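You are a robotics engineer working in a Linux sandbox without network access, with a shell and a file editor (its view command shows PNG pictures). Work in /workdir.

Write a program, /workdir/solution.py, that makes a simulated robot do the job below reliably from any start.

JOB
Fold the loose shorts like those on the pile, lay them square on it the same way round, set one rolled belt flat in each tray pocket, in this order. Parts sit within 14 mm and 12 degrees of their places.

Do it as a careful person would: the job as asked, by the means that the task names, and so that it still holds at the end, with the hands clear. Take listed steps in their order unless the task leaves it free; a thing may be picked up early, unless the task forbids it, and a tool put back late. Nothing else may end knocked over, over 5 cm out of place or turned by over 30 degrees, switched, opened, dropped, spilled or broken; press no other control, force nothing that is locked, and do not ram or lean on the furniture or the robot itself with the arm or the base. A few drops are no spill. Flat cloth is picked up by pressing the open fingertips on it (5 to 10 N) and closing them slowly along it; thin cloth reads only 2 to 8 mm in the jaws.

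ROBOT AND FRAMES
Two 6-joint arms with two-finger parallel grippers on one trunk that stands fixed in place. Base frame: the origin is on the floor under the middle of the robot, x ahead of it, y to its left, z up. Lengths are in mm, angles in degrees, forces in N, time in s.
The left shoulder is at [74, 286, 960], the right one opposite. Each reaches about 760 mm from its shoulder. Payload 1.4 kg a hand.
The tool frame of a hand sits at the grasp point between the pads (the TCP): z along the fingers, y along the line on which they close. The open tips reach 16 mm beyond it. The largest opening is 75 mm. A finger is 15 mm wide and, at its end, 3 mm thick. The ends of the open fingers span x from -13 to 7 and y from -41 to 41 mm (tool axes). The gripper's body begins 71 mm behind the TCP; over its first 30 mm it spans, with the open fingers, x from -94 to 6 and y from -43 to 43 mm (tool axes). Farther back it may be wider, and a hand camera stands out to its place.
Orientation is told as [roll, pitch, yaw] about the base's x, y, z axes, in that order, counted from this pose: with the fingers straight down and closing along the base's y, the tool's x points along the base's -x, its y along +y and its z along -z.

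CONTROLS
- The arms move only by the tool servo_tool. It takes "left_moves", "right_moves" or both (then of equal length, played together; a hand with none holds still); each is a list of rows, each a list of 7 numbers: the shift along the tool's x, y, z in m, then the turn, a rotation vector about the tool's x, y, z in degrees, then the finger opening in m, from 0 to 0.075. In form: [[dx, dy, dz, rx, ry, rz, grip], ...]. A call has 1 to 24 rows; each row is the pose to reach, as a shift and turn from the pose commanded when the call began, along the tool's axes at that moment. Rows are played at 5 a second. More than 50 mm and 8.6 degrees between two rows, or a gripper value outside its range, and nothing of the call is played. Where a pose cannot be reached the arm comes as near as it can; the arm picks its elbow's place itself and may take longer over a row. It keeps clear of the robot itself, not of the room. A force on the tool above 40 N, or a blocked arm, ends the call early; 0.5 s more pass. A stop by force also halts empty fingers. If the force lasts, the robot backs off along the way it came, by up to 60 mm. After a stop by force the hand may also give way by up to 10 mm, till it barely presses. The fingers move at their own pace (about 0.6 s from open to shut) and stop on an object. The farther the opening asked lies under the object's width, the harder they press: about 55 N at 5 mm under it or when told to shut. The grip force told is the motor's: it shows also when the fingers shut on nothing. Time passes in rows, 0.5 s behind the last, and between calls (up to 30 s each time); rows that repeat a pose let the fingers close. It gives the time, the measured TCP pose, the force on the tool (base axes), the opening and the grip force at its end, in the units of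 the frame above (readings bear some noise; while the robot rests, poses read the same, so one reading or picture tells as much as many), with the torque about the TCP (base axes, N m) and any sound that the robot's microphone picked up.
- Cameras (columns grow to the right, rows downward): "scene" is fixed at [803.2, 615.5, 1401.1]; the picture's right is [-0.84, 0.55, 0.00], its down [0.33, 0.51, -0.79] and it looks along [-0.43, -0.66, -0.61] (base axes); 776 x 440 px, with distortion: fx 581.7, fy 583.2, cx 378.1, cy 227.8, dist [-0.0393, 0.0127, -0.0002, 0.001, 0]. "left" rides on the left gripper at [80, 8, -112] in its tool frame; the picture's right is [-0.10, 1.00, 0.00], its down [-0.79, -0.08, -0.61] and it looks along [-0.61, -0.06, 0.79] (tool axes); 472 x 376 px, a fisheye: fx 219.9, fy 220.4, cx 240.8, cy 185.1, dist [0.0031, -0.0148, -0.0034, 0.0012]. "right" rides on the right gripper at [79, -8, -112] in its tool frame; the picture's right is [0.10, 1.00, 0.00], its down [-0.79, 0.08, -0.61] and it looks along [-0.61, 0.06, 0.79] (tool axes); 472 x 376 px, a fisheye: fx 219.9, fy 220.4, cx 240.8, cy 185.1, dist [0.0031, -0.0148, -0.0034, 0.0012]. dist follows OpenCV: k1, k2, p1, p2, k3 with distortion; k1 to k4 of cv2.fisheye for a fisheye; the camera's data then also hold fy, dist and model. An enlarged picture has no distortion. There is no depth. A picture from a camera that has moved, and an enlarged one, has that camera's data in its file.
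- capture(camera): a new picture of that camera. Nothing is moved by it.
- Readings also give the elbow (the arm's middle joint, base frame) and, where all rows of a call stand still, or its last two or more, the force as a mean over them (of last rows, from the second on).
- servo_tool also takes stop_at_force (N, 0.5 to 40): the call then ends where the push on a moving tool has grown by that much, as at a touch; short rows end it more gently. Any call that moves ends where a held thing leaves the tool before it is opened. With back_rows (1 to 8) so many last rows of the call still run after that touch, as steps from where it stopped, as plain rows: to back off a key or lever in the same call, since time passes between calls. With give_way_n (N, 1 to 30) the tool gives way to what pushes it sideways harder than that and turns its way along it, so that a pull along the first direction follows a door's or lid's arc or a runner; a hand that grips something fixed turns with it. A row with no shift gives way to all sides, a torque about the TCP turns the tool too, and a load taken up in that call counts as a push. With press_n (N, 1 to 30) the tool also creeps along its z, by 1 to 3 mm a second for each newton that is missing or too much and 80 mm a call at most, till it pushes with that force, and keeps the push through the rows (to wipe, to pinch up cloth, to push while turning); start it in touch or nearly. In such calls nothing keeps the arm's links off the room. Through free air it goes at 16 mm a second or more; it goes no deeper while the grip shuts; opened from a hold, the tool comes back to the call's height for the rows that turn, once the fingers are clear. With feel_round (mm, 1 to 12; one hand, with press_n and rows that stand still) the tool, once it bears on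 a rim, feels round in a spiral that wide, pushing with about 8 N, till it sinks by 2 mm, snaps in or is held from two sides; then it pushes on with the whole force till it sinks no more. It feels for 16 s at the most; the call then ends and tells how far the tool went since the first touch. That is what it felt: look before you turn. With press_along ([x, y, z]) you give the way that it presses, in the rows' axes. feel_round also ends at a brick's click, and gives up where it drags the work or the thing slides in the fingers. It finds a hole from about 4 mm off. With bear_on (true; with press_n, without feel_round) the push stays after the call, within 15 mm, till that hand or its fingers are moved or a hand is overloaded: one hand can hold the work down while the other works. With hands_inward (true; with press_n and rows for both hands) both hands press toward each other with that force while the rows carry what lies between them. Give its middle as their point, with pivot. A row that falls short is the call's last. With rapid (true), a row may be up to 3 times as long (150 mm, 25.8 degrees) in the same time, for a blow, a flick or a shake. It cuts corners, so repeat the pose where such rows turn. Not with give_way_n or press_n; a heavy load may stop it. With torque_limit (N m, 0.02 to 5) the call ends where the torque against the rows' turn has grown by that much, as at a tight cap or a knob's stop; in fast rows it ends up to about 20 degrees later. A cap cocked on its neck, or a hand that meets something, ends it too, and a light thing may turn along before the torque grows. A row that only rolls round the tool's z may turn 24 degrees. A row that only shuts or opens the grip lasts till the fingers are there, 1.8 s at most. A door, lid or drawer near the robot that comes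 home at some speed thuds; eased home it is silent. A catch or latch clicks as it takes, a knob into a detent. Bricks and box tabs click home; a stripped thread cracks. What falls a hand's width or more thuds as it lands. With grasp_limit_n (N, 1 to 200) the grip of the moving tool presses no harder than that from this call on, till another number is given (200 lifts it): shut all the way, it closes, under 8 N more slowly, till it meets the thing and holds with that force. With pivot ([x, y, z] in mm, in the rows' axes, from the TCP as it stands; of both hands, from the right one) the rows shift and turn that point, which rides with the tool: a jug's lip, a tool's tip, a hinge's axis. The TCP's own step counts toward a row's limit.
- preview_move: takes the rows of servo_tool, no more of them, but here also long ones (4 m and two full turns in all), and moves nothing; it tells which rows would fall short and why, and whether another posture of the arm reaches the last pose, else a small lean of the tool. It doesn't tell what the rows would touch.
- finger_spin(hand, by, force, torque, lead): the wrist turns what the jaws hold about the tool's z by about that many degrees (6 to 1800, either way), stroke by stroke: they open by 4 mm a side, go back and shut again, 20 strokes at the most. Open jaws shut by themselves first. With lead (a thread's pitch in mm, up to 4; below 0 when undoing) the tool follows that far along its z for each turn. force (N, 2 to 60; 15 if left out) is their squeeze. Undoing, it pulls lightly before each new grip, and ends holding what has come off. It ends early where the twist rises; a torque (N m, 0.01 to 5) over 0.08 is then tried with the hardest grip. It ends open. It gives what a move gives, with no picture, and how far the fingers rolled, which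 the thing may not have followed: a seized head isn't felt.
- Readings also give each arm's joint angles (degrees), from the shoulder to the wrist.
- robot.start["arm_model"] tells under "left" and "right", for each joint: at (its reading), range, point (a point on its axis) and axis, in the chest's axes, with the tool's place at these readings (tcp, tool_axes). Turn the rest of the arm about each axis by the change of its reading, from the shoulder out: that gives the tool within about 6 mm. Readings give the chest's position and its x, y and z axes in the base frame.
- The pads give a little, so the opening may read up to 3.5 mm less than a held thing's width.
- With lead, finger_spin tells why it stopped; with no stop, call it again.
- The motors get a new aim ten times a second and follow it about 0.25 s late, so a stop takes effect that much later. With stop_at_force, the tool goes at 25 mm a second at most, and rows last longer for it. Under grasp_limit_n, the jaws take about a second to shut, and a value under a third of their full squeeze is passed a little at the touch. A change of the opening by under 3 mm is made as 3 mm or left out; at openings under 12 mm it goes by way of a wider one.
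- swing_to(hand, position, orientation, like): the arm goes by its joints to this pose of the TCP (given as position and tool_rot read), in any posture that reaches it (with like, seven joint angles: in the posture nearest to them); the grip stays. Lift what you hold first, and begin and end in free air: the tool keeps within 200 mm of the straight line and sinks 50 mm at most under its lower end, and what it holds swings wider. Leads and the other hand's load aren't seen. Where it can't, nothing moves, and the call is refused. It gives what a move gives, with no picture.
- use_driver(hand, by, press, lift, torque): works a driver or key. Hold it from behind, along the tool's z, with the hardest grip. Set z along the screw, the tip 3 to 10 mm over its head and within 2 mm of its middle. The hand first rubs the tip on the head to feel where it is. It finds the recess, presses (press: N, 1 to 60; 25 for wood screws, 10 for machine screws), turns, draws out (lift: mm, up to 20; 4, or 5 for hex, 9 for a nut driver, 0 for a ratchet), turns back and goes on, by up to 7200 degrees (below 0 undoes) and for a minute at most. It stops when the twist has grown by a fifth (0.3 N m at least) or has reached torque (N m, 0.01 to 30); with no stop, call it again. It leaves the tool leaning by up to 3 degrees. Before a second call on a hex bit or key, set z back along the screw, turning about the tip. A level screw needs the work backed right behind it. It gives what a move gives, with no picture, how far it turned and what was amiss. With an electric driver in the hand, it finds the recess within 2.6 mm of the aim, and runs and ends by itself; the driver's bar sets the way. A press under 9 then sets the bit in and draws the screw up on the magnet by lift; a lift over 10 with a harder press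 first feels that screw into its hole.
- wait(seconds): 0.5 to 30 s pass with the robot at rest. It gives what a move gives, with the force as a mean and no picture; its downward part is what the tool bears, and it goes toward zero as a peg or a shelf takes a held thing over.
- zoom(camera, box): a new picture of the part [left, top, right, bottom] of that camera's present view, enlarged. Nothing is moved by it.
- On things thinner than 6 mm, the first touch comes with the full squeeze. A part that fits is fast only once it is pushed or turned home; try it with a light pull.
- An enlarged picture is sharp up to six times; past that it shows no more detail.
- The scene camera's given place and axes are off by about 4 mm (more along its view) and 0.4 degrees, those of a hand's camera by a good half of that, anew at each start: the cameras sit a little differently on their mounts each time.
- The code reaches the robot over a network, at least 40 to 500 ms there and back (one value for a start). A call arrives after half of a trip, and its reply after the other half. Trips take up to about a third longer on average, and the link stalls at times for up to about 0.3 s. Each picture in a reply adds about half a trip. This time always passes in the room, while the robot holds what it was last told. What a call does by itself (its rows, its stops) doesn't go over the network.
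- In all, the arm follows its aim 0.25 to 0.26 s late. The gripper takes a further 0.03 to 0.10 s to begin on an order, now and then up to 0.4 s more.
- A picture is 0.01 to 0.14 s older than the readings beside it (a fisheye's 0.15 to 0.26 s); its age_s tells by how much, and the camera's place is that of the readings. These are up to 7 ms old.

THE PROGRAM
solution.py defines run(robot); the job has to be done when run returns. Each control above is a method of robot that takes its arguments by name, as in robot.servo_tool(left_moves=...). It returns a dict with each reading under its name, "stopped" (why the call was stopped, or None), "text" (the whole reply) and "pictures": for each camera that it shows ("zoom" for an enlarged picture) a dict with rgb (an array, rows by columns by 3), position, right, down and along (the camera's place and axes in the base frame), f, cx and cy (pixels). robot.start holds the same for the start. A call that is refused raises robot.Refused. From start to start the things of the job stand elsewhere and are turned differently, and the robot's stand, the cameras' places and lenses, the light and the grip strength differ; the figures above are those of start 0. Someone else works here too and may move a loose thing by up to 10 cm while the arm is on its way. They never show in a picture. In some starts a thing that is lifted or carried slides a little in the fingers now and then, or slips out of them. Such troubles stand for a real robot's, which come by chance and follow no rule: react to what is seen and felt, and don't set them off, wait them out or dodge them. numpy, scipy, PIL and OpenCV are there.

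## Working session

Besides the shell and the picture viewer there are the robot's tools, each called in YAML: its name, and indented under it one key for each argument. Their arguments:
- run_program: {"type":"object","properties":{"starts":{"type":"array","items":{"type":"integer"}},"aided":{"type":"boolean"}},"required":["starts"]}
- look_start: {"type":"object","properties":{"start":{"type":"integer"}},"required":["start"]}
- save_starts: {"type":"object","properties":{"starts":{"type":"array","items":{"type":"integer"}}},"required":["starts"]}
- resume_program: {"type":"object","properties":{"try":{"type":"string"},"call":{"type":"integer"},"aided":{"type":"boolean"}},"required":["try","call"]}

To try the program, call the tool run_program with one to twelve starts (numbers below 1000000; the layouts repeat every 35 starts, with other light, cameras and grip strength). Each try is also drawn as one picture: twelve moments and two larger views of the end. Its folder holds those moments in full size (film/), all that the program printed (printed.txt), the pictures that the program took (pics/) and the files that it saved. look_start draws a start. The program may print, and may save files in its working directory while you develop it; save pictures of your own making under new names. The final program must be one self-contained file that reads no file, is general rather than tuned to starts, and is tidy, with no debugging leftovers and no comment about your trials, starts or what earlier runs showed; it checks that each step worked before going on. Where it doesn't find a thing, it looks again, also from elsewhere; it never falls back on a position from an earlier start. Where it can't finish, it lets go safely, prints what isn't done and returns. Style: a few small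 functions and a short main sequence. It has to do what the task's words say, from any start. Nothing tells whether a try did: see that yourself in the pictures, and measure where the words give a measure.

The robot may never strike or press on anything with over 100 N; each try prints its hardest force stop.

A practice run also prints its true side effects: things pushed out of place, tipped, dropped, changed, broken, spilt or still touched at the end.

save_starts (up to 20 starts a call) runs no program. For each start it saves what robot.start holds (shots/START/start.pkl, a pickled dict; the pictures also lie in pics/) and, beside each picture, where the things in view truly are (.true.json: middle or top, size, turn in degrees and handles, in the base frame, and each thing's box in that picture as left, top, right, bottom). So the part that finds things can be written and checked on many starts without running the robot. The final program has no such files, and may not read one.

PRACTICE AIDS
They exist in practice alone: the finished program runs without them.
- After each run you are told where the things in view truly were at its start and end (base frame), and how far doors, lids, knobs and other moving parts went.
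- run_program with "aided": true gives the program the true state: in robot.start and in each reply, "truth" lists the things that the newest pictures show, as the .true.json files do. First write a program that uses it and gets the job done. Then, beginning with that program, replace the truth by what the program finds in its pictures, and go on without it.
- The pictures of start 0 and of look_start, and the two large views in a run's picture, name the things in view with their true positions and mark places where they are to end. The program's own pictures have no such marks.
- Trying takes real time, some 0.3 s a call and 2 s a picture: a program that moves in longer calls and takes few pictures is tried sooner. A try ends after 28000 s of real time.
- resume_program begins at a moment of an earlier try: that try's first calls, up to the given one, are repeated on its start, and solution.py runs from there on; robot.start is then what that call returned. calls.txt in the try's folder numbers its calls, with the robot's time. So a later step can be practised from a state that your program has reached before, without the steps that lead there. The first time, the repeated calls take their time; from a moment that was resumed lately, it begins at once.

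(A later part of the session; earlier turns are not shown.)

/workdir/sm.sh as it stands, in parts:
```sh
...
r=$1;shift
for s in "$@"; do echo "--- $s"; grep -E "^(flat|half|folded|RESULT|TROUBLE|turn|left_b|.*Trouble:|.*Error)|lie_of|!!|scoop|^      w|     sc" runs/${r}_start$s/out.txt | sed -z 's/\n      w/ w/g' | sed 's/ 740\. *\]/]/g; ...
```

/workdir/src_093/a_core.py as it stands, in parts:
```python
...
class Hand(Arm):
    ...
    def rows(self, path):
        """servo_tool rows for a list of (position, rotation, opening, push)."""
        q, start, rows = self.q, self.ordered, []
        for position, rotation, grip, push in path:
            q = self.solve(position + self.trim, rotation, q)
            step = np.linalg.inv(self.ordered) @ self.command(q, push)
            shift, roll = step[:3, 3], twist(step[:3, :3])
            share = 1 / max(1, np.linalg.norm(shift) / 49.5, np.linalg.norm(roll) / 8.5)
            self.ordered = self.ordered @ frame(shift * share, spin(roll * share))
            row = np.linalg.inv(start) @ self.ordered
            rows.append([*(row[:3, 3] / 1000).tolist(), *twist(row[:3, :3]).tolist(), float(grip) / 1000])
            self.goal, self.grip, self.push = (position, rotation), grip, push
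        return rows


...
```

run_program:
  starts: [64,67,68,76,90,95,89,70,71,72,73,78]
  aided: true

```text
start 64: the program ran to its end; ended at 910 s after 495 calls; force stops 0; side effects: none; picture: runs/094_start64/film.png
truly, at the start (base frame, mm): blue work shorts middle [398.0, 303.0, 773.0], its own corners (two of the hem, then the upper outer ends) [[350.0, 300.0, 741.0], [393.0, 194.0, 741.0], [499.0, 215.0, 747.0], [485.0, 340.0, 742.0]], the middle of its top edge [447.0, 243.0, 741.0], 18% lying open; orange tray middle [592.0, -219.0, 751.0], turned 131.0 degrees; rolled belt middle [396.0, 69.0, 758.0], turned 76.0 degrees; rolled belt middle [380.0, -262.0, 758.0], turned -166.0 degrees; rolled belt middle [316.0, -114.0, 758.0], turned -81.0 degrees; rolled belt middle [512.0, -6.0, 758.0], turned 97.0 degrees; clip body middle [320.0, -360.0, 759.0], turned -86.0 degrees; clip body middle [405.0, -364.0, 759.0], turned -97.0 degrees; clip body middle [490.0, -368.0, 759.0], turned -81.0 degrees; lot tag middle [565.0, -360.0, 759.0], turned -82.0 degrees
truly, at the end (base frame, mm): blue work shorts middle [598.0, 66.0, 753.0], its own corners (two of the hem, then the upper outer ends) [[600.0, -105.0, 742.0], [459.0, 282.0, 748.0], [660.0, -107.0, 790.0], [451.0, -46.0, 754.0]], the middle of its top edge [489.0, -29.0, 760.0], 41% lying open; orange tray middle [680.0, -260.0, 751.0], turned 90.0 degrees; rolled belt middle [570.0, -472.0, 758.0], turned 11.0 degrees; rolled belt middle [367.0, -302.0, 758.0], turned -173.0 degrees; rolled belt middle [462.0, -279.0, 758.0], turned -114.0 degrees; rolled belt middle [566.0, -555.0, 758.0], turned 37.0 degrees; clip body middle [320.0, -360.0, 759.0], turned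 -86.0 degrees; clip body middle [405.0, -364.0, 759.0], turned -97.0 degrees; clip body middle [490.0, -368.0, 759.0], turned -81.0 degrees; lot tag middle [565.0, -360.0, 759.0], turned -82.0 degrees; folded work shorts middle [540.0, 618.0, 764.0], turned -100.0 degrees
                             ~^^^^^^^^^^^
  File "solution.py", line 1766, in rounds
    raise Trouble('no recovery')
<run_path>.Trouble: no recovery

start 67: the program ran to its end; ended at 831 s after 537 calls; force stops 0; side effects: work shorts is still touched; picture: runs/094_start67/film.png
truly, at the start (base frame, mm): blue work shorts middle [541.0, 312.0, 773.0], its own corners (two of the hem, then the upper outer ends) [[497.0, 331.0, 741.0], [486.0, 217.0, 741.0], [590.0, 187.0, 747.0], [635.0, 304.0, 742.0]], the middle of its top edge [557.0, 236.0, 741.0], 18% lying open; orange tray middle [609.0, 56.0, 751.0], turned -57.0 degrees; rolled belt middle [388.0, -31.0, 758.0], turned -26.0 degrees; rolled belt middle [322.0, -139.0, 758.0], turned 160.0 degrees; rolled belt middle [574.0, -252.0, 758.0], turned -96.0 degrees; rolled belt middle [500.0, -153.0, 758.0], turned -117.0 degrees; clip body middle [320.0, -360.0, 759.0], turned -86.0 degrees; clip body middle [405.0, -364.0, 759.0], turned -97.0 degrees; clip body middle [490.0, -368.0, 759.0], turned -81.0 degrees; lot tag middle [565.0, -360.0, 759.0], turned -82.0 degrees
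truly, at the end (base frame, mm): blue work shorts middle [483.0, 173.0, 760.0], its own corners (two of the hem, then the upper outer ends) [[324.0, 178.0, 742.0], [314.0, 146.0, 741.0], [732.0, 162.0, 774.0], [694.0, 166.0, 766.0]], the middle of its top edge [627.0, 268.0, 744.0], 27% lying open; orange tray middle [680.0, -257.0, 751.0], turned -90.0 degrees; rolled belt middle [573.0, -470.0, 758.0], turned -84.0 degrees; rolled belt middle [438.0, -282.0, 758.0], turned 131.0 degrees; rolled belt middle [520.0, -258.0, 758.0], turned -97.0 degrees; rolled belt middle [567.0, -552.0, 758.0], turned -160.0 degrees; clip body middle [320.0, -360.0, 759.0], turned -86.0 degrees; clip body middle [405.0, -364.0, 759.0], turned -97.0 degrees; clip body middle [490.0, -368.0, 759.0], turned -81.0 degrees; looped wire rope middle [330.0, -665.0, 759.0], turned -90.0 degrees; lot tag middle [565.0, -360.0, 759.0], turned -82.0 degrees; rope rest middle [330.0, -650.0, 747.0], turned -90.0 degrees
                             ~^^^^^^^^^^^
  File "solution.py", line 1766, in rounds
    raise Trouble('no recovery')
<run_path>.Trouble: no recovery

start 68: the program ran to its end; ended at 1120 s after 683 calls; force stops 0; side effects: none; picture: runs/094_start68/film.png
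truly, at the start (base frame, mm): blue work shorts middle [452.0, 312.0, 773.0], its own corners (two of the hem, then the upper outer ends) [[404.0, 304.0, 741.0], [459.0, 202.0, 741.0], [562.0, 235.0, 747.0], [534.0, 358.0, 742.0]], the middle of its top edge [507.0, 258.0, 741.0], 18% lying open; orange tray middle [625.0, -221.0, 751.0], turned 128.0 degrees; rolled belt middle [410.0, -126.0, 758.0], turned 88.0 degrees; rolled belt middle [336.0, -287.0, 758.0], turned -174.0 degrees; rolled belt middle [473.0, 33.0, 758.0], turned 17.0 degrees; rolled belt middle [450.0, -200.0, 758.0], turned -97.0 degrees; clip body middle [320.0, -360.0, 759.0], turned -86.0 degrees; clip body middle [405.0, -364.0, 759.0], turned -97.0 degrees; clip body middle [490.0, -368.0, 759.0], turned -81.0 degrees; lot tag middle [565.0, -360.0, 759.0], turned -82.0 degrees
truly, at the end (base frame, mm): blue work shorts middle [411.0, 690.0, 783.0], its own corners (two of the hem, then the upper outer ends) [[486.0, 512.0, 785.0], [433.0, 522.0, 765.0], [542.0, 643.0, 816.0], [550.0, 633.0, 788.0]], the middle of its top edge [554.0, 809.0, 784.0], 31% lying open; orange tray middle [625.0, -217.0, 751.0], turned 127.0 degrees; rolled belt middle [617.0, -270.0, 762.0], turned 64.0 degrees; rolled belt middle [573.0, -209.0, 762.0], turned -167.0 degrees; rolled belt middle [673.0, -220.0, 762.0], turned -15.0 degrees; rolled belt middle [633.0, -162.0, 762.0], turned -98.0 degrees; clip body middle [405.0, -364.0, 759.0], turned -97.0 degrees; clip body middle [320.0, -360.0, 759.0], turned -86.0 degrees; clip body middle [490.0, -368.0, 759.0], turned -81.0 degrees; looped wire rope middle [330.0, -665.0, 759.0], turned -90.0 degrees; folded work shorts middle [432.0, 689.0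, 764.0], turned -86.0 degrees; lot tag middle [565.0, -360.0, 759.0], turned -82.0 degrees; folded work shorts middle [426.0, 677.0, 748.0], turned -89.0 degrees; rope rest middle [330.0, -650.0, 747.0], turned -90.0 degrees

start 76: the program ran to its end; ended at 832 s after 539 calls; force stops 0; side effects: none; picture: runs/094_start76/film.png
truly, at the start (base frame, mm): blue work shorts middle [404.0, 463.0, 773.0], its own corners (two of the hem, then the upper outer ends) [[358.0, 479.0, 741.0], [358.0, 364.0, 741.0], [465.0, 344.0, 747.0], [498.0, 465.0, 742.0]], the middle of its top edge [427.0, 389.0, 741.0], 18% lying open; orange tray middle [599.0, 197.0, 751.0], turned -8.0 degrees; rolled belt middle [391.0, 131.0, 758.0], turned 175.0 degrees; rolled belt middle [455.0, -28.0, 758.0], turned 33.0 degrees; rolled belt middle [309.0, -52.0, 758.0], turned 38.0 degrees; rolled belt middle [603.0, 49.0, 758.0], turned -49.0 degrees; looped wire rope middle [330.0, -515.0, 759.0], turned -90.0 degrees; rope rest middle [330.0, -500.0, 747.0], turned -90.0 degrees; clip body middle [320.0, -210.0, 759.0], turned -86.0 degrees; clip body middle [405.0, -214.0, 759.0], turned -97.0 degrees; clip body middle [490.0, -218.0, 759.0], turned -81.0 degrees; lot tag middle [565.0, -210.0, 759.0], turned -82.0 degrees
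truly, at the end (base frame, mm): blue work shorts middle [522.0, 209.0, 749.0], its own corners (two of the hem, then the upper outer ends) [[406.0, 149.0, 741.0], [588.0, 14.0, 746.0], [709.0, 408.0, 757.0], [345.0, 391.0, 748.0]], the middle of its top edge [529.0, 393.0, 743.0], 62% lying open; orange tray middle [703.0, -196.0, 751.0], turned 0.0 degrees; rolled belt middle [561.0, -505.0, 758.0], turned 101.0 degrees; rolled belt middle [564.0, -423.0, 758.0], turned -16.0 degrees; rolled belt middle [562.0, -337.0, 758.0], turned -12.0 degrees; rolled belt middle [566.0, -589.0, 758.0], turned -112.0 degrees; clip body middle [320.0, -210.0, 759.0], turned -86.0 degrees; clip body middle [405.0, -214.0, 759.0], turned -97.0 degrees; clip body middle [490.0, -218.0, 759.0], turned -81.0 degrees; lot tag middle [565.0, -210.0, 759.0], turned -82.0 degrees
                             ~^^^^^^^^^^^
  File "solution.py", line 1766, in rounds
    raise Trouble('no recovery')
<run_path>.Trouble: no recovery

start 90: the program ran to its end; ended at 923 s after 524 calls; force stops 0; side effects: none; picture: runs/094_start90/film.png
truly, at the start (base frame, mm): blue work shorts middle [395.0, 304.0, 773.0], its own corners (two of the hem, then the upper outer ends) [[351.0, 324.0, 741.0], [338.0, 211.0, 741.0], [442.0, 178.0, 747.0], [489.0, 294.0, 742.0]], the middle of its top edge [410.0, 228.0, 741.0], 18% lying open; orange tray middle [659.0, -167.0, 751.0], turned 42.0 degrees; rolled belt middle [368.0, -118.0, 758.0], turned -26.0 degrees; rolled belt middle [354.0, 42.0, 758.0], turned 5.0 degrees; rolled belt middle [479.0, -50.0, 758.0], turned 61.0 degrees; rolled belt middle [502.0, -238.0, 758.0], turned -80.0 degrees; clip body middle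 [320.0, -360.0, 759.0], turned -86.0 degrees; clip body middle [405.0, -364.0, 759.0], turned -97.0 degrees; clip body middle [490.0, -368.0, 759.0], turned -81.0 degrees; lot tag middle [565.0, -360.0, 759.0], turned -82.0 degrees
truly, at the end (base frame, mm): blue work shorts middle [553.0, 66.0, 752.0], its own corners (two of the hem, then the upper outer ends) [[563.0, 312.0, 763.0], [301.0, 3.0, 757.0], [534.0, 5.0, 742.0], [530.0, 74.0, 743.0]], the middle of its top edge [471.0, 95.0, 749.0], 55% lying open; orange tray middle [670.0, -258.0, 751.0], turned 0.0 degrees; rolled belt middle [427.0, -283.0, 758.0], turned -54.0 degrees; rolled belt middle [569.0, -468.0, 758.0], turned -63.0 degrees; rolled belt middle [566.0, -550.0, 758.0], turned 4.0 degrees; rolled belt middle [510.0, -262.0, 758.0], turned -83.0 degrees; clip body middle [320.0, -360.0, 759.0], turned -86.0 degrees; clip body middle [405.0, -364.0, 759.0], turned -97.0 degrees; clip body middle [490.0, -368.0, 759.0], turned -81.0 degrees; lot tag middle [565.0, -360.0, 759.0], turned -82.0 degrees
                             ~^^^^^^^^^^^
  File "solution.py", line 1766, in rounds
    raise Trouble('no recovery')
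<run_path>.Trouble: no recovery

start 95: the program ran to its end; ended at 951 s after 547 calls; force stops 0; side effects: work shorts is still touched; picture: runs/094_start95/film.png
truly, at the start (base frame, mm): blue work shorts middle [535.0, 323.0, 773.0], its own corners (two of the hem, then the upper outer ends) [[487.0, 321.0, 741.0], [529.0, 214.0, 741.0], [636.0, 234.0, 747.0], [622.0, 359.0, 742.0]], the middle of its top edge [584.0, 263.0, 741.0], 18% lying open; orange tray middle [678.0, -60.0, 751.0], turned 129.0 degrees; rolled belt middle [428.0, 27.0, 758.0], turned -6.0 degrees; rolled belt middle [312.0, -273.0, 758.0], turned 7.0 degrees; rolled belt middle [330.0, -106.0, 758.0], turned -79.0 degrees; rolled belt middle [495.0, -82.0, 758.0], turned 103.0 degrees; clip body middle [320.0, -360.0, 759.0], turned -86.0 degrees; clip body middle [405.0, -364.0, 759.0], turned -97.0 degrees; clip body middle [490.0, -368.0, 759.0], turned -81.0 degrees; lot tag middle [565.0, -360.0, 759.0], turned -82.0 degrees
truly, at the end (base frame, mm): blue work shorts middle [440.0, 203.0, 759.0], its own corners (two of the hem, then the upper outer ends) [[310.0, 171.0, 741.0], [364.0, 157.0, 741.0], [720.0, 154.0, 780.0], [500.0, 210.0, 741.0]], the middle of its top edge [598.0, 269.0, 741.0], 33% lying open; orange tray middle [679.0, -258.0, 751.0], turned 90.0 degrees; rolled belt middle [566.0, -558.0, 758.0], turned -75.0 degrees; rolled belt middle [460.0, -279.0, 758.0], turned 10.0 degrees; rolled belt middle [524.0, -254.0, 758.0], turned -109.0 degrees; rolled belt middle [569.0, -476.0, 758.0], turned 45.0 degrees
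                             ~^^^^^^^^^^^
  File "solution.py", line 1766, in rounds
    raise Trouble('no recovery')
<run_path>.Trouble: no recovery

start 89: the program ran to its end; ended at 759 s after 501 calls; force stops 0; side effects: work shorts is still touched; picture: runs/094_start89/film.png
truly, at the start (base frame, mm): blue work shorts middle [412.0, 277.0, 773.0], its own corners (two of the hem, then the upper outer ends) [[364.0, 281.0, 741.0], [392.0, 169.0, 741.0], [500.0, 176.0, 747.0], [503.0, 301.0, 742.0]], the middle of its top edge [452.0, 211.0, 741.0], 18% lying open; orange tray middle [605.0, -24.0, 751.0], turned 45.0 degrees; rolled belt middle [336.0, -3.0, 758.0], turned -141.0 degrees; rolled belt middle [253.0, -312.0, 758.0], turned -19.0 degrees; rolled belt middle [403.0, -312.0, 758.0], turned 44.0 degrees; rolled belt middle [306.0, -187.0, 758.0], turned -95.0 degrees; clip body middle [355.0, -414.0, 759.0], turned -97.0 degrees; clip body middle [270.0, -410.0, 759.0], turned -86.0 degrees; clip body middle [440.0, -418.0, 759.0], turned -81.0 degrees; lot tag middle [515.0, -410.0, 759.0], turned -82.0 degrees
truly, at the end (base frame, mm): blue work shorts middle [626.0, 15.0, 749.0], its own corners (two of the hem, then the upper outer ends) [[493.0, -65.0, 742.0], [424.0, -24.0, 753.0], [738.0, 274.0, 751.0], [501.0, 69.0, 773.0]], the middle of its top edge [599.0, 177.0, 749.0], 41% lying open; orange tray middle [546.0, -303.0, 751.0], turned 90.0 degrees; rolled belt middle [668.0, -258.0, 758.0], turned 118.0 degrees; rolled belt middle [253.0, -312.0, 758.0], turned -19.0 degrees; rolled belt middle [403.0, -312.0, 758.0], turned 44.0 degrees; rolled belt middle [649.0, -180.0, 758.0], turned -153.0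 degrees; clip body middle [355.0, -414.0, 759.0], turned -97.0 degrees; clip body middle [440.0, -418.0, 759.0], turned -81.0 degrees; clip body middle [270.0, -410.0, 759.0], turned -86.0 degrees; lot tag middle [515.0, -410.0, 759.0], turned -82.0 degrees; looped wire rope middle [280.0, -715.0, 759.0], turned -90.0 degrees; rope rest middle [280.0, -700.0, 747.0], turned -90.0 degrees
                             ~^^^^^^^^^^^
  File "solution.py", line 1766, in rounds
    raise Trouble('no recovery')
<run_path>.Trouble: no recovery

start 70: the program ran to its end; ended at 840 s after 433 calls; force stops 0; side effects: work shorts is still touched; picture: runs/094_start70/film.png
truly, at the start (base frame, mm): blue work shorts middle [502.0, 260.0, 773.0], its own corners (two of the hem, then the upper outer ends) [[454.0, 252.0, 741.0], [507.0, 150.0, 741.0], [611.0, 182.0, 747.0], [585.0, 304.0, 742.0]], the middle of its top edge [557.0, 205.0, 741.0], 18% lying open; orange tray middle [664.0, -195.0, 751.0], turned 157.0 degrees; rolled belt middle [431.0, -27.0, 758.0], turned 160.0 degrees; rolled belt middle [360.0, -319.0, 758.0], turned 90.0 degrees; rolled belt middle [483.0, -180.0, 758.0], turned -83.0 degrees; rolled belt middle [498.0, -279.0, 758.0], turned -80.0 degrees; clip body middle [370.0, -410.0, 759.0], turned -86.0 degrees; looped wire rope middle [380.0, -715.0, 759.0], turned -90.0 degrees; clip body middle [455.0, -414.0, 759.0], turned -97.0 degrees; rope rest middle [380.0, -700.0, 747.0], turned -90.0 degrees; clip body middle [540.0, -418.0, 759.0], turned -81.0 degrees
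truly, at the end (base frame, mm): blue work shorts middle [434.0, 172.0, 756.0], its own corners (two of the hem, then the upper outer ends) [[386.0, 188.0, 741.0], [449.0, 109.0, 741.0], [391.0, 133.0, 750.0], [718.0, 184.0, 762.0]], the middle of its top edge [546.0, 221.0, 742.0], 32% lying open; orange tray middle [571.0, -298.0, 751.0], turned -180.0 degrees; rolled belt middle [620.0, -503.0, 758.0], turned 103.0 degrees; rolled belt middle [360.0, -319.0, 758.0], turned 90.0 degrees; rolled belt middle [689.0, -341.0, 758.0], turned -102.0 degrees; rolled belt middle [438.0, -285.0, 758.0], turned -81.0 degrees; clip body middle [370.0, -410.0, 759.0], turned -86.0 degrees; clip body middle [455.0, -414.0, 759.0], turned -97.0 degrees; clip body middle [540.0, -418.0, 759.0], turned -81.0 degrees; looped wire rope middle [380.0, -715.0, 759.0], turned -90.0 degrees; lot tag middle [615.0, -410.0, 759.0], turned -82.0 degrees; rope rest middle [380.0, -700.0, 747.0], turned -90.0 degrees
                             ~^^^^^^^^^^^
  File "solution.py", line 1766, in rounds
    raise Trouble('no recovery')
<run_path>.Trouble: no recovery

start 71: the program ran to its end; ended at 967 s after 560 calls; force stops 0; side effects: work shorts is still touched; picture: runs/094_start71/film.png
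truly, at the start (base frame, mm): blue work shorts middle [444.0, 148.0, 773.0], its own corners (two of the hem, then the upper outer ends) [[395.0, 148.0, 741.0], [431.0, 39.0, 741.0], [539.0, 53.0, 747.0], [533.0, 178.0, 742.0]], the middle of its top edge [489.0, 85.0, 741.0], 18% lying open; orange tray middle [676.0, -133.0, 751.0], turned 76.0 degrees; rolled belt middle [535.0, -155.0, 758.0], turned 87.0 degrees; rolled belt middle [409.0, -327.0, 758.0], turned -90.0 degrees; rolled belt middle [328.0, -203.0, 758.0], turned 162.0 degrees; rolled belt middle [423.0, -213.0, 758.0], turned -161.0 degrees; clip body middle [320.0, -460.0, 759.0], turned -86.0 degrees; clip body middle [405.0, -464.0, 759.0], turned -97.0 degrees; clip body middle [490.0, -468.0, 759.0], turned -81.0 degrees; lot tag middle [565.0, -460.0, 759.0], turned -82.0 degrees
truly, at the end (base frame, mm): blue work shorts middle [430.0, 163.0, 758.0], its own corners (two of the hem, then the upper outer ends) [[379.0, 168.0, 743.0], [265.0, 207.0, 762.0], [732.0, 164.0, 798.0], [417.0, 208.0, 741.0]], the middle of its top edge [593.0, 123.0, 742.0], 31% lying open; orange tray middle [363.0, -345.0, 751.0], turned 89.0 degrees; rolled belt middle [555.0, -324.0, 758.0], turned 67.0 degrees; rolled belt middle [479.0, -357.0, 758.0], turned -94.0 degrees; rolled belt middle [481.0, -274.0, 758.0], turned 146.0 degrees; rolled belt middle [553.0, -240.0, 758.0], turned -168.0 degrees; clip body middle [320.0, -460.0, 759.0], turned -86.0 degrees; clip body middle [405.0, -464.0, 759.0], turned -97.0 degrees; clip body middle [490.0, -468.0, 759.0], turned -81.0 degrees; lot tag middle [565.0, -460.0, 759.0], turned -82.0 degrees; looped wire rope middle [330.0, -765.0, 759.0], turned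 -90.0 degrees
                             ~^^^^^^^^^^^
  File "solution.py", line 1766, in rounds
    raise Trouble('no recovery')
<run_path>.Trouble: no recovery

start 72: the program ran to its end; ended at 858 s after 585 calls; force stops 0; side effects: none; picture: runs/094_start72/film.png
truly, at the start (base frame, mm): blue work shorts middle [331.0, 276.0, 773.0], its own corners (two of the hem, then the upper outer ends) [[285.0, 292.0, 741.0], [285.0, 177.0, 741.0], [392.0, 156.0, 747.0], [425.0, 278.0, 742.0]], the middle of its top edge [354.0, 202.0, 741.0], 18% lying open; orange tray middle [600.0, 76.0, 751.0], turned -22.0 degrees; rolled belt middle [284.0, -268.0, 758.0], turned -61.0 degrees; rolled belt middle [427.0, -108.0, 758.0], turned -57.0 degrees; rolled belt middle [430.0, 30.0, 758.0], turned 175.0 degrees; rolled belt middle [310.0, 85.0, 758.0], turned 119.0 degrees; clip body middle [305.0, -364.0, 759.0], turned -97.0 degrees; clip body middle [220.0, -360.0, 759.0], turned -86.0 degrees; clip body middle [390.0, -368.0, 759.0], turned -81.0 degrees; lot tag middle [465.0, -360.0, 759.0], turned -82.0 degrees
truly, at the end (base frame, mm): blue work shorts middle [380.0, 660.0, 783.0], its own corners (two of the hem, then the upper outer ends) [[481.0, 506.0, 750.0], [420.0, 489.0, 751.0], [510.0, 639.0, 810.0], [494.0, 612.0, 782.0]], the middle of its top edge [509.0, 779.0, 782.0], 32% lying open; orange tray middle [601.0, 70.0, 751.0], turned -23.0 degrees; rolled belt middle [554.0, 52.0, 762.0], turned -38.0 degrees; rolled belt middle [620.0, 22.0, 762.0], turned -58.0 degrees; rolled belt middle [648.0, 88.0, 762.0], turned 160.0 degrees; rolled belt middle [582.0, 118.0, 762.0], turned 97.0 degrees; clip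 body middle [390.0, -368.0, 759.0], turned -81.0 degrees; clip body middle [305.0, -364.0, 759.0], turned -97.0 degrees; lot tag middle [465.0, -360.0, 759.0], turned -82.0 degrees; folded work shorts middle [391.0, 665.0, 764.0], turned -85.0 degrees; clip body middle [220.0, -360.0, 759.0], turned -86.0 degrees; folded work shorts middle [385.0, 655.0, 748.0], turned -87.0 degrees; looped wire rope middle [230.0, -665.0, 759.0], turned -90.0 degrees; rope rest middle [230.0, -650.0, 747.0], turned -90.0 degrees; leaflet middle [639.0, -650.0, 873.0], turned -90.0 degrees

start 73: the program ran to its end; ended at 756 s after 439 calls; force stops 0; side effects: work shorts is still touched; picture: runs/094_start73/film.png
truly, at the start (base frame, mm): blue work shorts middle [500.0, 282.0, 773.0], its own corners (two of the hem, then the upper outer ends) [[452.0, 279.0, 741.0], [494.0, 173.0, 741.0], [601.0, 194.0, 747.0], [587.0, 319.0, 742.0]], the middle of its top edge [549.0, 222.0, 741.0], 18% lying open; orange tray middle [614.0, -12.0, 751.0], turned 131.0 degrees; rolled belt middle [330.0, -115.0, 758.0], turned 165.0 degrees; rolled belt middle [430.0, -13.0, 758.0], turned -158.0 degrees; rolled belt middle [313.0, -243.0, 758.0], turned -153.0 degrees; rolled belt middle [508.0, -263.0, 758.0], turned 67.0 degrees; clip body middle [320.0, -360.0, 759.0], turned -86.0 degrees; clip body middle [405.0, -364.0, 759.0], turned -97.0 degrees; clip body middle [490.0, -368.0, 759.0], turned -81.0 degrees; lot tag middle [565.0, -360.0, 759.0], turned -82.0 degrees
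truly, at the end (base frame, mm): blue work shorts middle [438.0, 175.0, 762.0], its own corners (two of the hem, then the upper outer ends) [[326.0, 287.0, 749.0], [265.0, 49.0, 742.0], [392.0, 174.0, 753.0], [719.0, 164.0, 758.0]], the middle of its top edge [543.0, 179.0, 742.0], 32% lying open; orange tray middle [677.0, -263.0, 751.0], turned 90.0 degrees; rolled belt middle [567.0, -477.0, 758.0], turned 111.0 degrees; rolled belt middle [565.0, -562.0, 758.0], turned 137.0 degrees; rolled belt middle [425.0, -286.0, 758.0], turned -161.0 degrees; rolled belt middle [508.0, -263.0, 758.0], turned 67.0 degrees; clip body middle [320.0, -360.0, 759.0], turned -86.0 degrees; clip body middle [405.0, -364.0, 759.0], turned -97.0 degrees; clip body middle [490.0, -368.0, 759.0], turned -81.0 degrees; looped wire rope middle [330.0, -665.0, 759.0], turned -90.0 degrees; lot tag middle [565.0, -360.0, 759.0], turned -82.0 degrees; rope rest middle [330.0, -650.0, 747.0], turned -90.0 degrees
                             ~^^^^^^^^^^^
  File "solution.py", line 1766, in rounds
    raise Trouble('no recovery')
<run_path>.Trouble: no recovery

start 78: the program ran to its end; ended at 648 s after 447 calls; force stops 0; side effects: work shorts is still touched; picture: runs/094_start78/film.png
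truly, at the start (base frame, mm): blue work shorts middle [517.0, 260.0, 773.0], its own corners (two of the hem, then the upper outer ends) [[471.0, 275.0, 741.0], [473.0, 160.0, 741.0], [580.0, 141.0, 747.0], [611.0, 263.0, 742.0]], the middle of its top edge [541.0, 186.0, 741.0], 18% lying open; orange tray middle [596.0, -174.0, 751.0], turned 155.0 degrees; rolled belt middle [428.0, -244.0, 758.0], turned 82.0 degrees; rolled belt middle [323.0, -264.0, 758.0], turned -14.0 degrees; rolled belt middle [327.0, -2.0, 758.0], turned -37.0 degrees; rolled belt middle [432.0, 82.0, 758.0], turned -152.0 degrees; clip body middle [320.0, -360.0, 759.0], turned -86.0 degrees; looped wire rope middle [330.0, -665.0, 759.0], turned -90.0 degrees; clip body middle [405.0, -364.0, 759.0], turned -97.0 degrees; rope rest middle [330.0, -650.0, 747.0], turned -90.0 degrees; clip body middle [490.0, -368.0, 759.0], turned -81.0 degrees; lot tag middle [565.0, -360.0, 759.0], turned -82.0 degrees
truly, at the end (base frame, mm): blue work shorts middle [455.0, 193.0, 760.0], its own corners (two of the hem, then the upper outer ends) [[573.0, 247.0, 793.0], [285.0, 127.0, 742.0], [356.0, 216.0, 754.0], [507.0, 91.0, 745.0]], the middle of its top edge [393.0, 200.0, 741.0], 31% lying open; orange tray middle [674.0, -260.0, 751.0], turned 180.0 degrees; rolled belt middle [426.0, -286.0, 758.0], turned 75.0 degrees; rolled belt middle [504.0, -271.0, 758.0], turned -19.0 degrees; rolled belt middle [566.0, -479.0, 758.0], turned -105.0 degrees; rolled belt middle [565.0, -562.0, 758.0], turned 135.0 degrees
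                             ~^^^^^^^^^^^
  File "solution.py", line 1766, in rounds
    raise Trouble('no recovery')
<run_path>.Trouble: no recovery
```

```bash
cd /workdir; for s in 64 67 68 76 90 95 89 70 71 72 73 78; do echo "--- $s"; sed -n '/KIND/,$p' runs/094_start$s/out.txt | grep -E "KIND|TROUBLE|lie_of|scoop|^      w|pinch|other_corner|RESULT|!!" | sed -z 's/\n      w/ w/g' | sed -E 's/ 740\. *\]/]/g; s/; the commanded pose is now the measured one//; s/servo_tool//; s/lie_of \(\.\.\) -> \(\[[^]]*\]/LIE/; s/scoop \( \{.*R\)\} 45/scoop/; s/other_corner \(.*\) ->/oc/; s/pinch \( (.)[a-z]* /p\1/; s/ R [0-9]+\) -> (True|False)//; s/\) -> None//; s/^[0-9]+ //; s/\.[0-9]*([] ])/\1/g; s/TROUBLE the (second corner of the waist could not be pinched)/T:2nd/; s/TROUBLE the shorts do not lie flat/T:flat/' | cut -c1-70 | tr '\n' '|' | cut -c1-1000; echo; done
```

```text
--- 64
KIND 1 fold_along|pl[479 348] w 2 30.1|oc [384  16]|pr[387   28] w 2 3.8|pr[329 120] w 0 0.0|pr[329 113] w 0 4.2|pl[694  109] w 7 4.2|oc None|pl[725 177] w 4 50.2|oc None|oc None|oc None|T:2nd|oc None|pl[689 157] w 5 25.1|oc None|oc None|oc None|T:2nd|oc [346 286]|pl[345 273 ] w 1 25.1|oc [354  88]|   !! 773  None ['right hand out of reach, approached as far as the ar|   !! 774  None ['right hand out of reach, approached as far as the ar|   !! 775  None ['right hand out of reach, approached as far as the ar|pr[359  99] w 1 36.0|oc [360  86]|   !! 782  None ['right hand out of reach, approached as far as the ar|   !! 783  None ['right hand out of reach, approached as far as the ar|   !! 784  None ['right hand out of reach, approached as far as the ar|pr[365  97] w 1 36.0|oc [354  88]|   !! 791  None ['right hand out of reach, approached as far as the ar|   !! 793  None ['right hand out of reach, approached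 as far as the ar|   !! 794  None ['right hand out of reach, approached as far as 

--- 67
KIND 3 fold_across|pl[636 313] w 2 29.5|oc [376  38]|   !! 277  stopped in row 6 (right hand): the held thing left the tool|pr[379  50] w 2 4.0|pr[326 119 ] w 0 2.9|pr[326 112 ] w 0 4.2|pl[695 105] w 6 4.2|scoop 36 w 6 5.1|LIE 5 [263 306])|pl[609 137] w 4 45.0|oc None|oc None|oc None|T:2nd|oc None|pl[715 146] w 6 25.0|oc None|oc None|oc None|T:2nd|oc None|pl[713  156] w 6 25.0|oc None|oc None|oc [374  76]|   !! 720  None ['right hand out of reach, approached as far as the ar|   !! 721  None ['right hand out of reach, approached as far as the ar|pr[379  87] w 6 35.5|T:2nd|oc None|pl[715 161] w 6 60.5|oc None|oc None|oc None|T:2nd|

--- 68
KIND 0 lay_out|pl[528 367] w 3 30.2|oc [398  50]|pr[401  62] w 3 8.1|oc [718 302]|pl[707 294] w 4 49.8|oc None|oc None|oc None|T:2nd|oc None|pl[712 151] w 5 24.9|oc [350  40]|pr[354  52] w 3 2.0|T:flat|oc [704 300]|   !! 577  stopped in row 5 (left hand): the held thing left the tool |pl[693  293] w 4 24.9|oc None|oc None|oc None|T:2nd|oc None|pl[707 148] w 2 24.9|oc [410  26]|pr[413   38] w 2 5.0|pr[328 106] w 0 0.0|pr[328  99] w 0 4.2|pl[678 120] w 4 4.2|scoop 36 w 7 5.3|LIE 2 [273 303 ])|LIE 6 [282 295])|scoop ( {left:([347 232  743 ] R)} 70 8 w 7 0.0|LIE 2 [273 303 ])|LIE -1 [280 329])|TROUBLE the shorts do not lie square on the pile|RESULT centre [-21, 2, 19] corners [[-118, 140, 39], [-162, -127, 9], |

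--- 76
KIND 2 fold_across|pl[497 474 ] w 2 29.4|oc [400   2]|pr[402  14] w 2 2.5|pr[330 158] w 0 2.1|pr[330 151 ] w 0 4.4|pl[696 156] w 7 4.4|scoop 36 w 4 4.2|LIE 2 [269 298])|pl[620 111] w 5 45.0|oc [398  86]|   !! 510  None ['right hand out of reach, approached as far as the ar|   !! 511  None ['right hand out of reach, approached as far as the ar|pr[403  97] w 5 35.9|oc [400  86]|   !! 516  None ['the right forearm leant on something, up to 5 N']|   !! 517  None ['right hand out of reach, approached as far as the ar|   !! 518  None ['right hand out of reach, approached as far as the ar|pr[405  97] w 5 35.9|oc [400  86]|   !! 523  None ['the right forearm leant on something, up to 7 N']|   !! 524  None ['right hand out of reach, approached as far as the ar|   !! 525  None ['right hand out of reach, approached as far as the ar|pr[405  97] w 5 35.7|T:2nd|oc [418 314]|pl[410 303] w 2 60.6|oc None|oc None|oc None|T:2nd|oc None|pl[721 156] w 4 25.1|oc None|oc None|oc None|T:2nd|oc [396 280]|   !

--- 90
KIND 2 fold_across|pl[488 304] w 3 30.3|oc [396  44]|pr[399  56] w 3 4.1|pr[335 105 ] w 0 0.0|pr[336  98 ] w 0 3.7|pl[686 125] w 7 3.7|scoop 36 w 8 4.4|LIE 4 [269 282])|pl[623  87] w 3 45.2|oc [424  10]|pr[426  22] w 3 2.4|T:flat|oc [710 280]|pl[697 276] w 6 25.2|oc None|oc None|oc None|T:2nd|oc [386 270]|pl[387 257] w 3 25.2|oc None|oc None|oc None|T:2nd|oc [458 298]|pl[462 285] w 3 25.2|oc [418  52]|pr[421  64] w 1 2.0|T:flat|

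--- 95
KIND 1 fold_along|pl[620 369] w 2 29.6|oc [382   6]|pr[384  18] w 2 4.2|   !! 412  stopped in row 2 (right hand): the arm was blocked []|pr[344 103] w 0 2.6|pr[344  96 ] w 0 3.7|pl[716 105] w 7 3.5|oc None|pl[728 180] w 2 49.6|oc None|oc None|oc None|T:2nd|oc None|pl[693 143] w 3 25.0|oc None|oc None|oc None|T:2nd|oc None|   !! 777  stopped in row 5 (left hand): the held thing left the tool |pl[717 153] w 3 25.0|oc None|oc [318  48]|   !! 836  stopped in row 4 (right hand): the held thing left the tool|pr[322  60 ] w 3 3.2|T:flat|oc [714 310]|   !! 897  stopped in row 4 (left hand): the held thing left the tool |pl[702 303] w 3 25.0|oc [358 108]|   !! 927  None ['right hand out of reach, approached as far as the ar|   !! 928  None ['right hand out of reach, approached as far as the ar|   !! 929  None ['right hand out of reach, approached as far as the ar|pr[364 119] w 3 36.2|oc [360 108]|   !! 936  None ['right hand out of reach, approached as far as the ar|   !! 937  None ['right hand

--- 89
KIND 3 fold_across|pl[499 313] w 2 30.4|oc [374  32]|pr[377  44] w 2 4.9|pr[330 114 ] w 0 3.0|pr[330 107 ] w 0 4.2|pl[698 116] w 4 4.2|scoop 36 w 7 5.3|LIE 1 [257 299])|pl[609  68 ] w 6 44.5|oc [320  58]|pr[325   69] w 4 2.3|T:flat|oc [702 306]|pl[689 303] w 6 25.1|oc None|oc [338  54]|pr[342  66 ] w 3 7.2|T:flat|oc [714 314]|pl[701 310] w 4 25.1|oc [404  70]|pr[408  82 ] w 4 1.9|   !! 684  None ['left hand out of reach, approached as far as the arm|T:flat|   !! 712  stopped in row 2 (left hand): the arm was blocked []|   !! 716  stopped in row 7 (left hand): the arm was blocked []|pl[703 -65] w 36 25.1|   !! 734  stopped in row 2 (left hand): the arm was blocked []|   !! 735  stopped in row 4 (left hand): the arm was blocked []|   !! 737  stopped in row 4 (left hand): the arm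 was blocked []|pl[737 -64 ] w 36 25.1|   !! 752  stopped in row 2 (left hand): the arm was blocked []|   !! 756  stopped in row 7 (left hand): the arm was blocked []|pl[761 -76] w 36 25.1|TROUBLE the corner of th

--- 70
KIND 0 lay_out|pl[579 313] w 3 30.2|oc [388  16]|pr[390  28] w 3 4.1|oc [712 300]|pl[701 292] w 4 49.6|oc None|oc None|oc None|T:2nd|oc None|   !! 507  stopped in row 6 (left hand): the held thing left the tool |pl[713 157] w 4 25.1|oc None|oc None|oc None|T:2nd|oc None|pl[686 151] w 4 25.1|oc None|oc None|oc None|T:2nd|oc None|pl[693 143] w 3 25.1|oc None|oc None|oc None|T:2nd|

--- 71
KIND 3 fold_across|pl[528  191] w 2 29.5|oc [382  22]|pr[385  34] w 2 4.1|pr[329 122] w 0 1.9|pr[329 115] w 0 5.3|pl[694  115] w 8 5.0|scoop 36 w 7 4.1|LIE -0 [268 294])|pl[623  35] w 4 45.1|oc [334  26]|pr[338   38] w 4 2.9|T:flat|oc [724 310]|pl[711 307] w 5 25.0|oc [338  42]|pr[342  54] w 5 3.4|T:flat|oc [708 312]|pl[695 309] w 4 25.0|oc None|oc None|oc None|T:2nd|oc None|pl[731 183] w 4 25.0|oc None|oc None|oc None|T:2nd|

--- 72
KIND 0 lay_out|pl[423 285 ] w 2 29.5|oc [392  18]|pr[394  30] w 2 4.3|oc [726 306]|pl[715 298] w 2 50.0|oc [398  12]|pr[400  24] w 2 4.3|   !! 455  stopped in row 4 (right hand): the held thing left the tool|pr[329 108] w 0 0.4|pr[329 101 ] w 0 4.0|pl[690 115] w 7 4.0|scoop 36 w 4 4.3|LIE 4 [276 302])|LIE 0 [268  305])|scoop ( {left:([351 234 743 ] R)} 70 8 w 6 0.0|LIE 4 [276 302])|LIE 3 [274 324])|RESULT centre [-11, -4, 19] corners [[127, 121, 13], [-110, 142, 34], |   !! 689  stopped in row 6 (right hand): the held thing left the tool|

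--- 73
KIND 0 lay_out|pl[581 328] w 2 30.3|oc [386  14]|pr[388  26] w 2 3.4|oc [720 302]|pl[709 294] w 4 50.3|oc None|oc None|oc None|T:2nd|oc None|pl[724 158] w 3 25.2|oc None|oc [322  50]|pr[326  62 ] w 3 0.0|oc None|T:2nd|oc None|pl[713 166] w 4 25.2|oc None|oc None|oc None|T:2nd|oc None|pl[705 157] w 4 25.2|oc None|oc None|oc None|T:2nd|

--- 78
KIND 0 lay_out|pl[611 273] w 3 30.3|oc [378  26]|pr[381  38] w 3 4.8|oc [722 298]|pl[711 290] w 4 50.3|oc [344  60]|   !! 350  None ['right hand out of reach, approached as far as the ar|pr[348  71] w 3 4.4|T:flat|oc [722 306]|pl[710 301] w 5 25.2|oc [400  64]|pr[404  76] w 5 0.0|oc [406  62]|pr[410  74] w 5 0.0|oc [360  64]|   !! 481  None ['right hand out of reach, approached as far as the ar|   !! 482  None ['right hand out of reach, approached as far as the ar|   !! 483  None ['right hand out of reach, approached as far as the ar|pr[364  75] w 5 36.4|T:2nd|oc [472 318]|pl[472 305] w 2 61.5|oc [410  22]|pr[412  34] w 1 4.4|T:flat|oc [732 268]|pl[719 268] w 2 25.2|oc [384  76]|   !! 629  None ['right hand out of reach, approached as far as the ar|   !! 629  None ['right hand out of reach, approached as far as the ar|   !! 630  None ['right hand out of reach, approached as far as the ar|pr[388  87] w 2 36.0|oc [388  82]|   !! 636  None ['right hand out of reach, approached as far as t
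```

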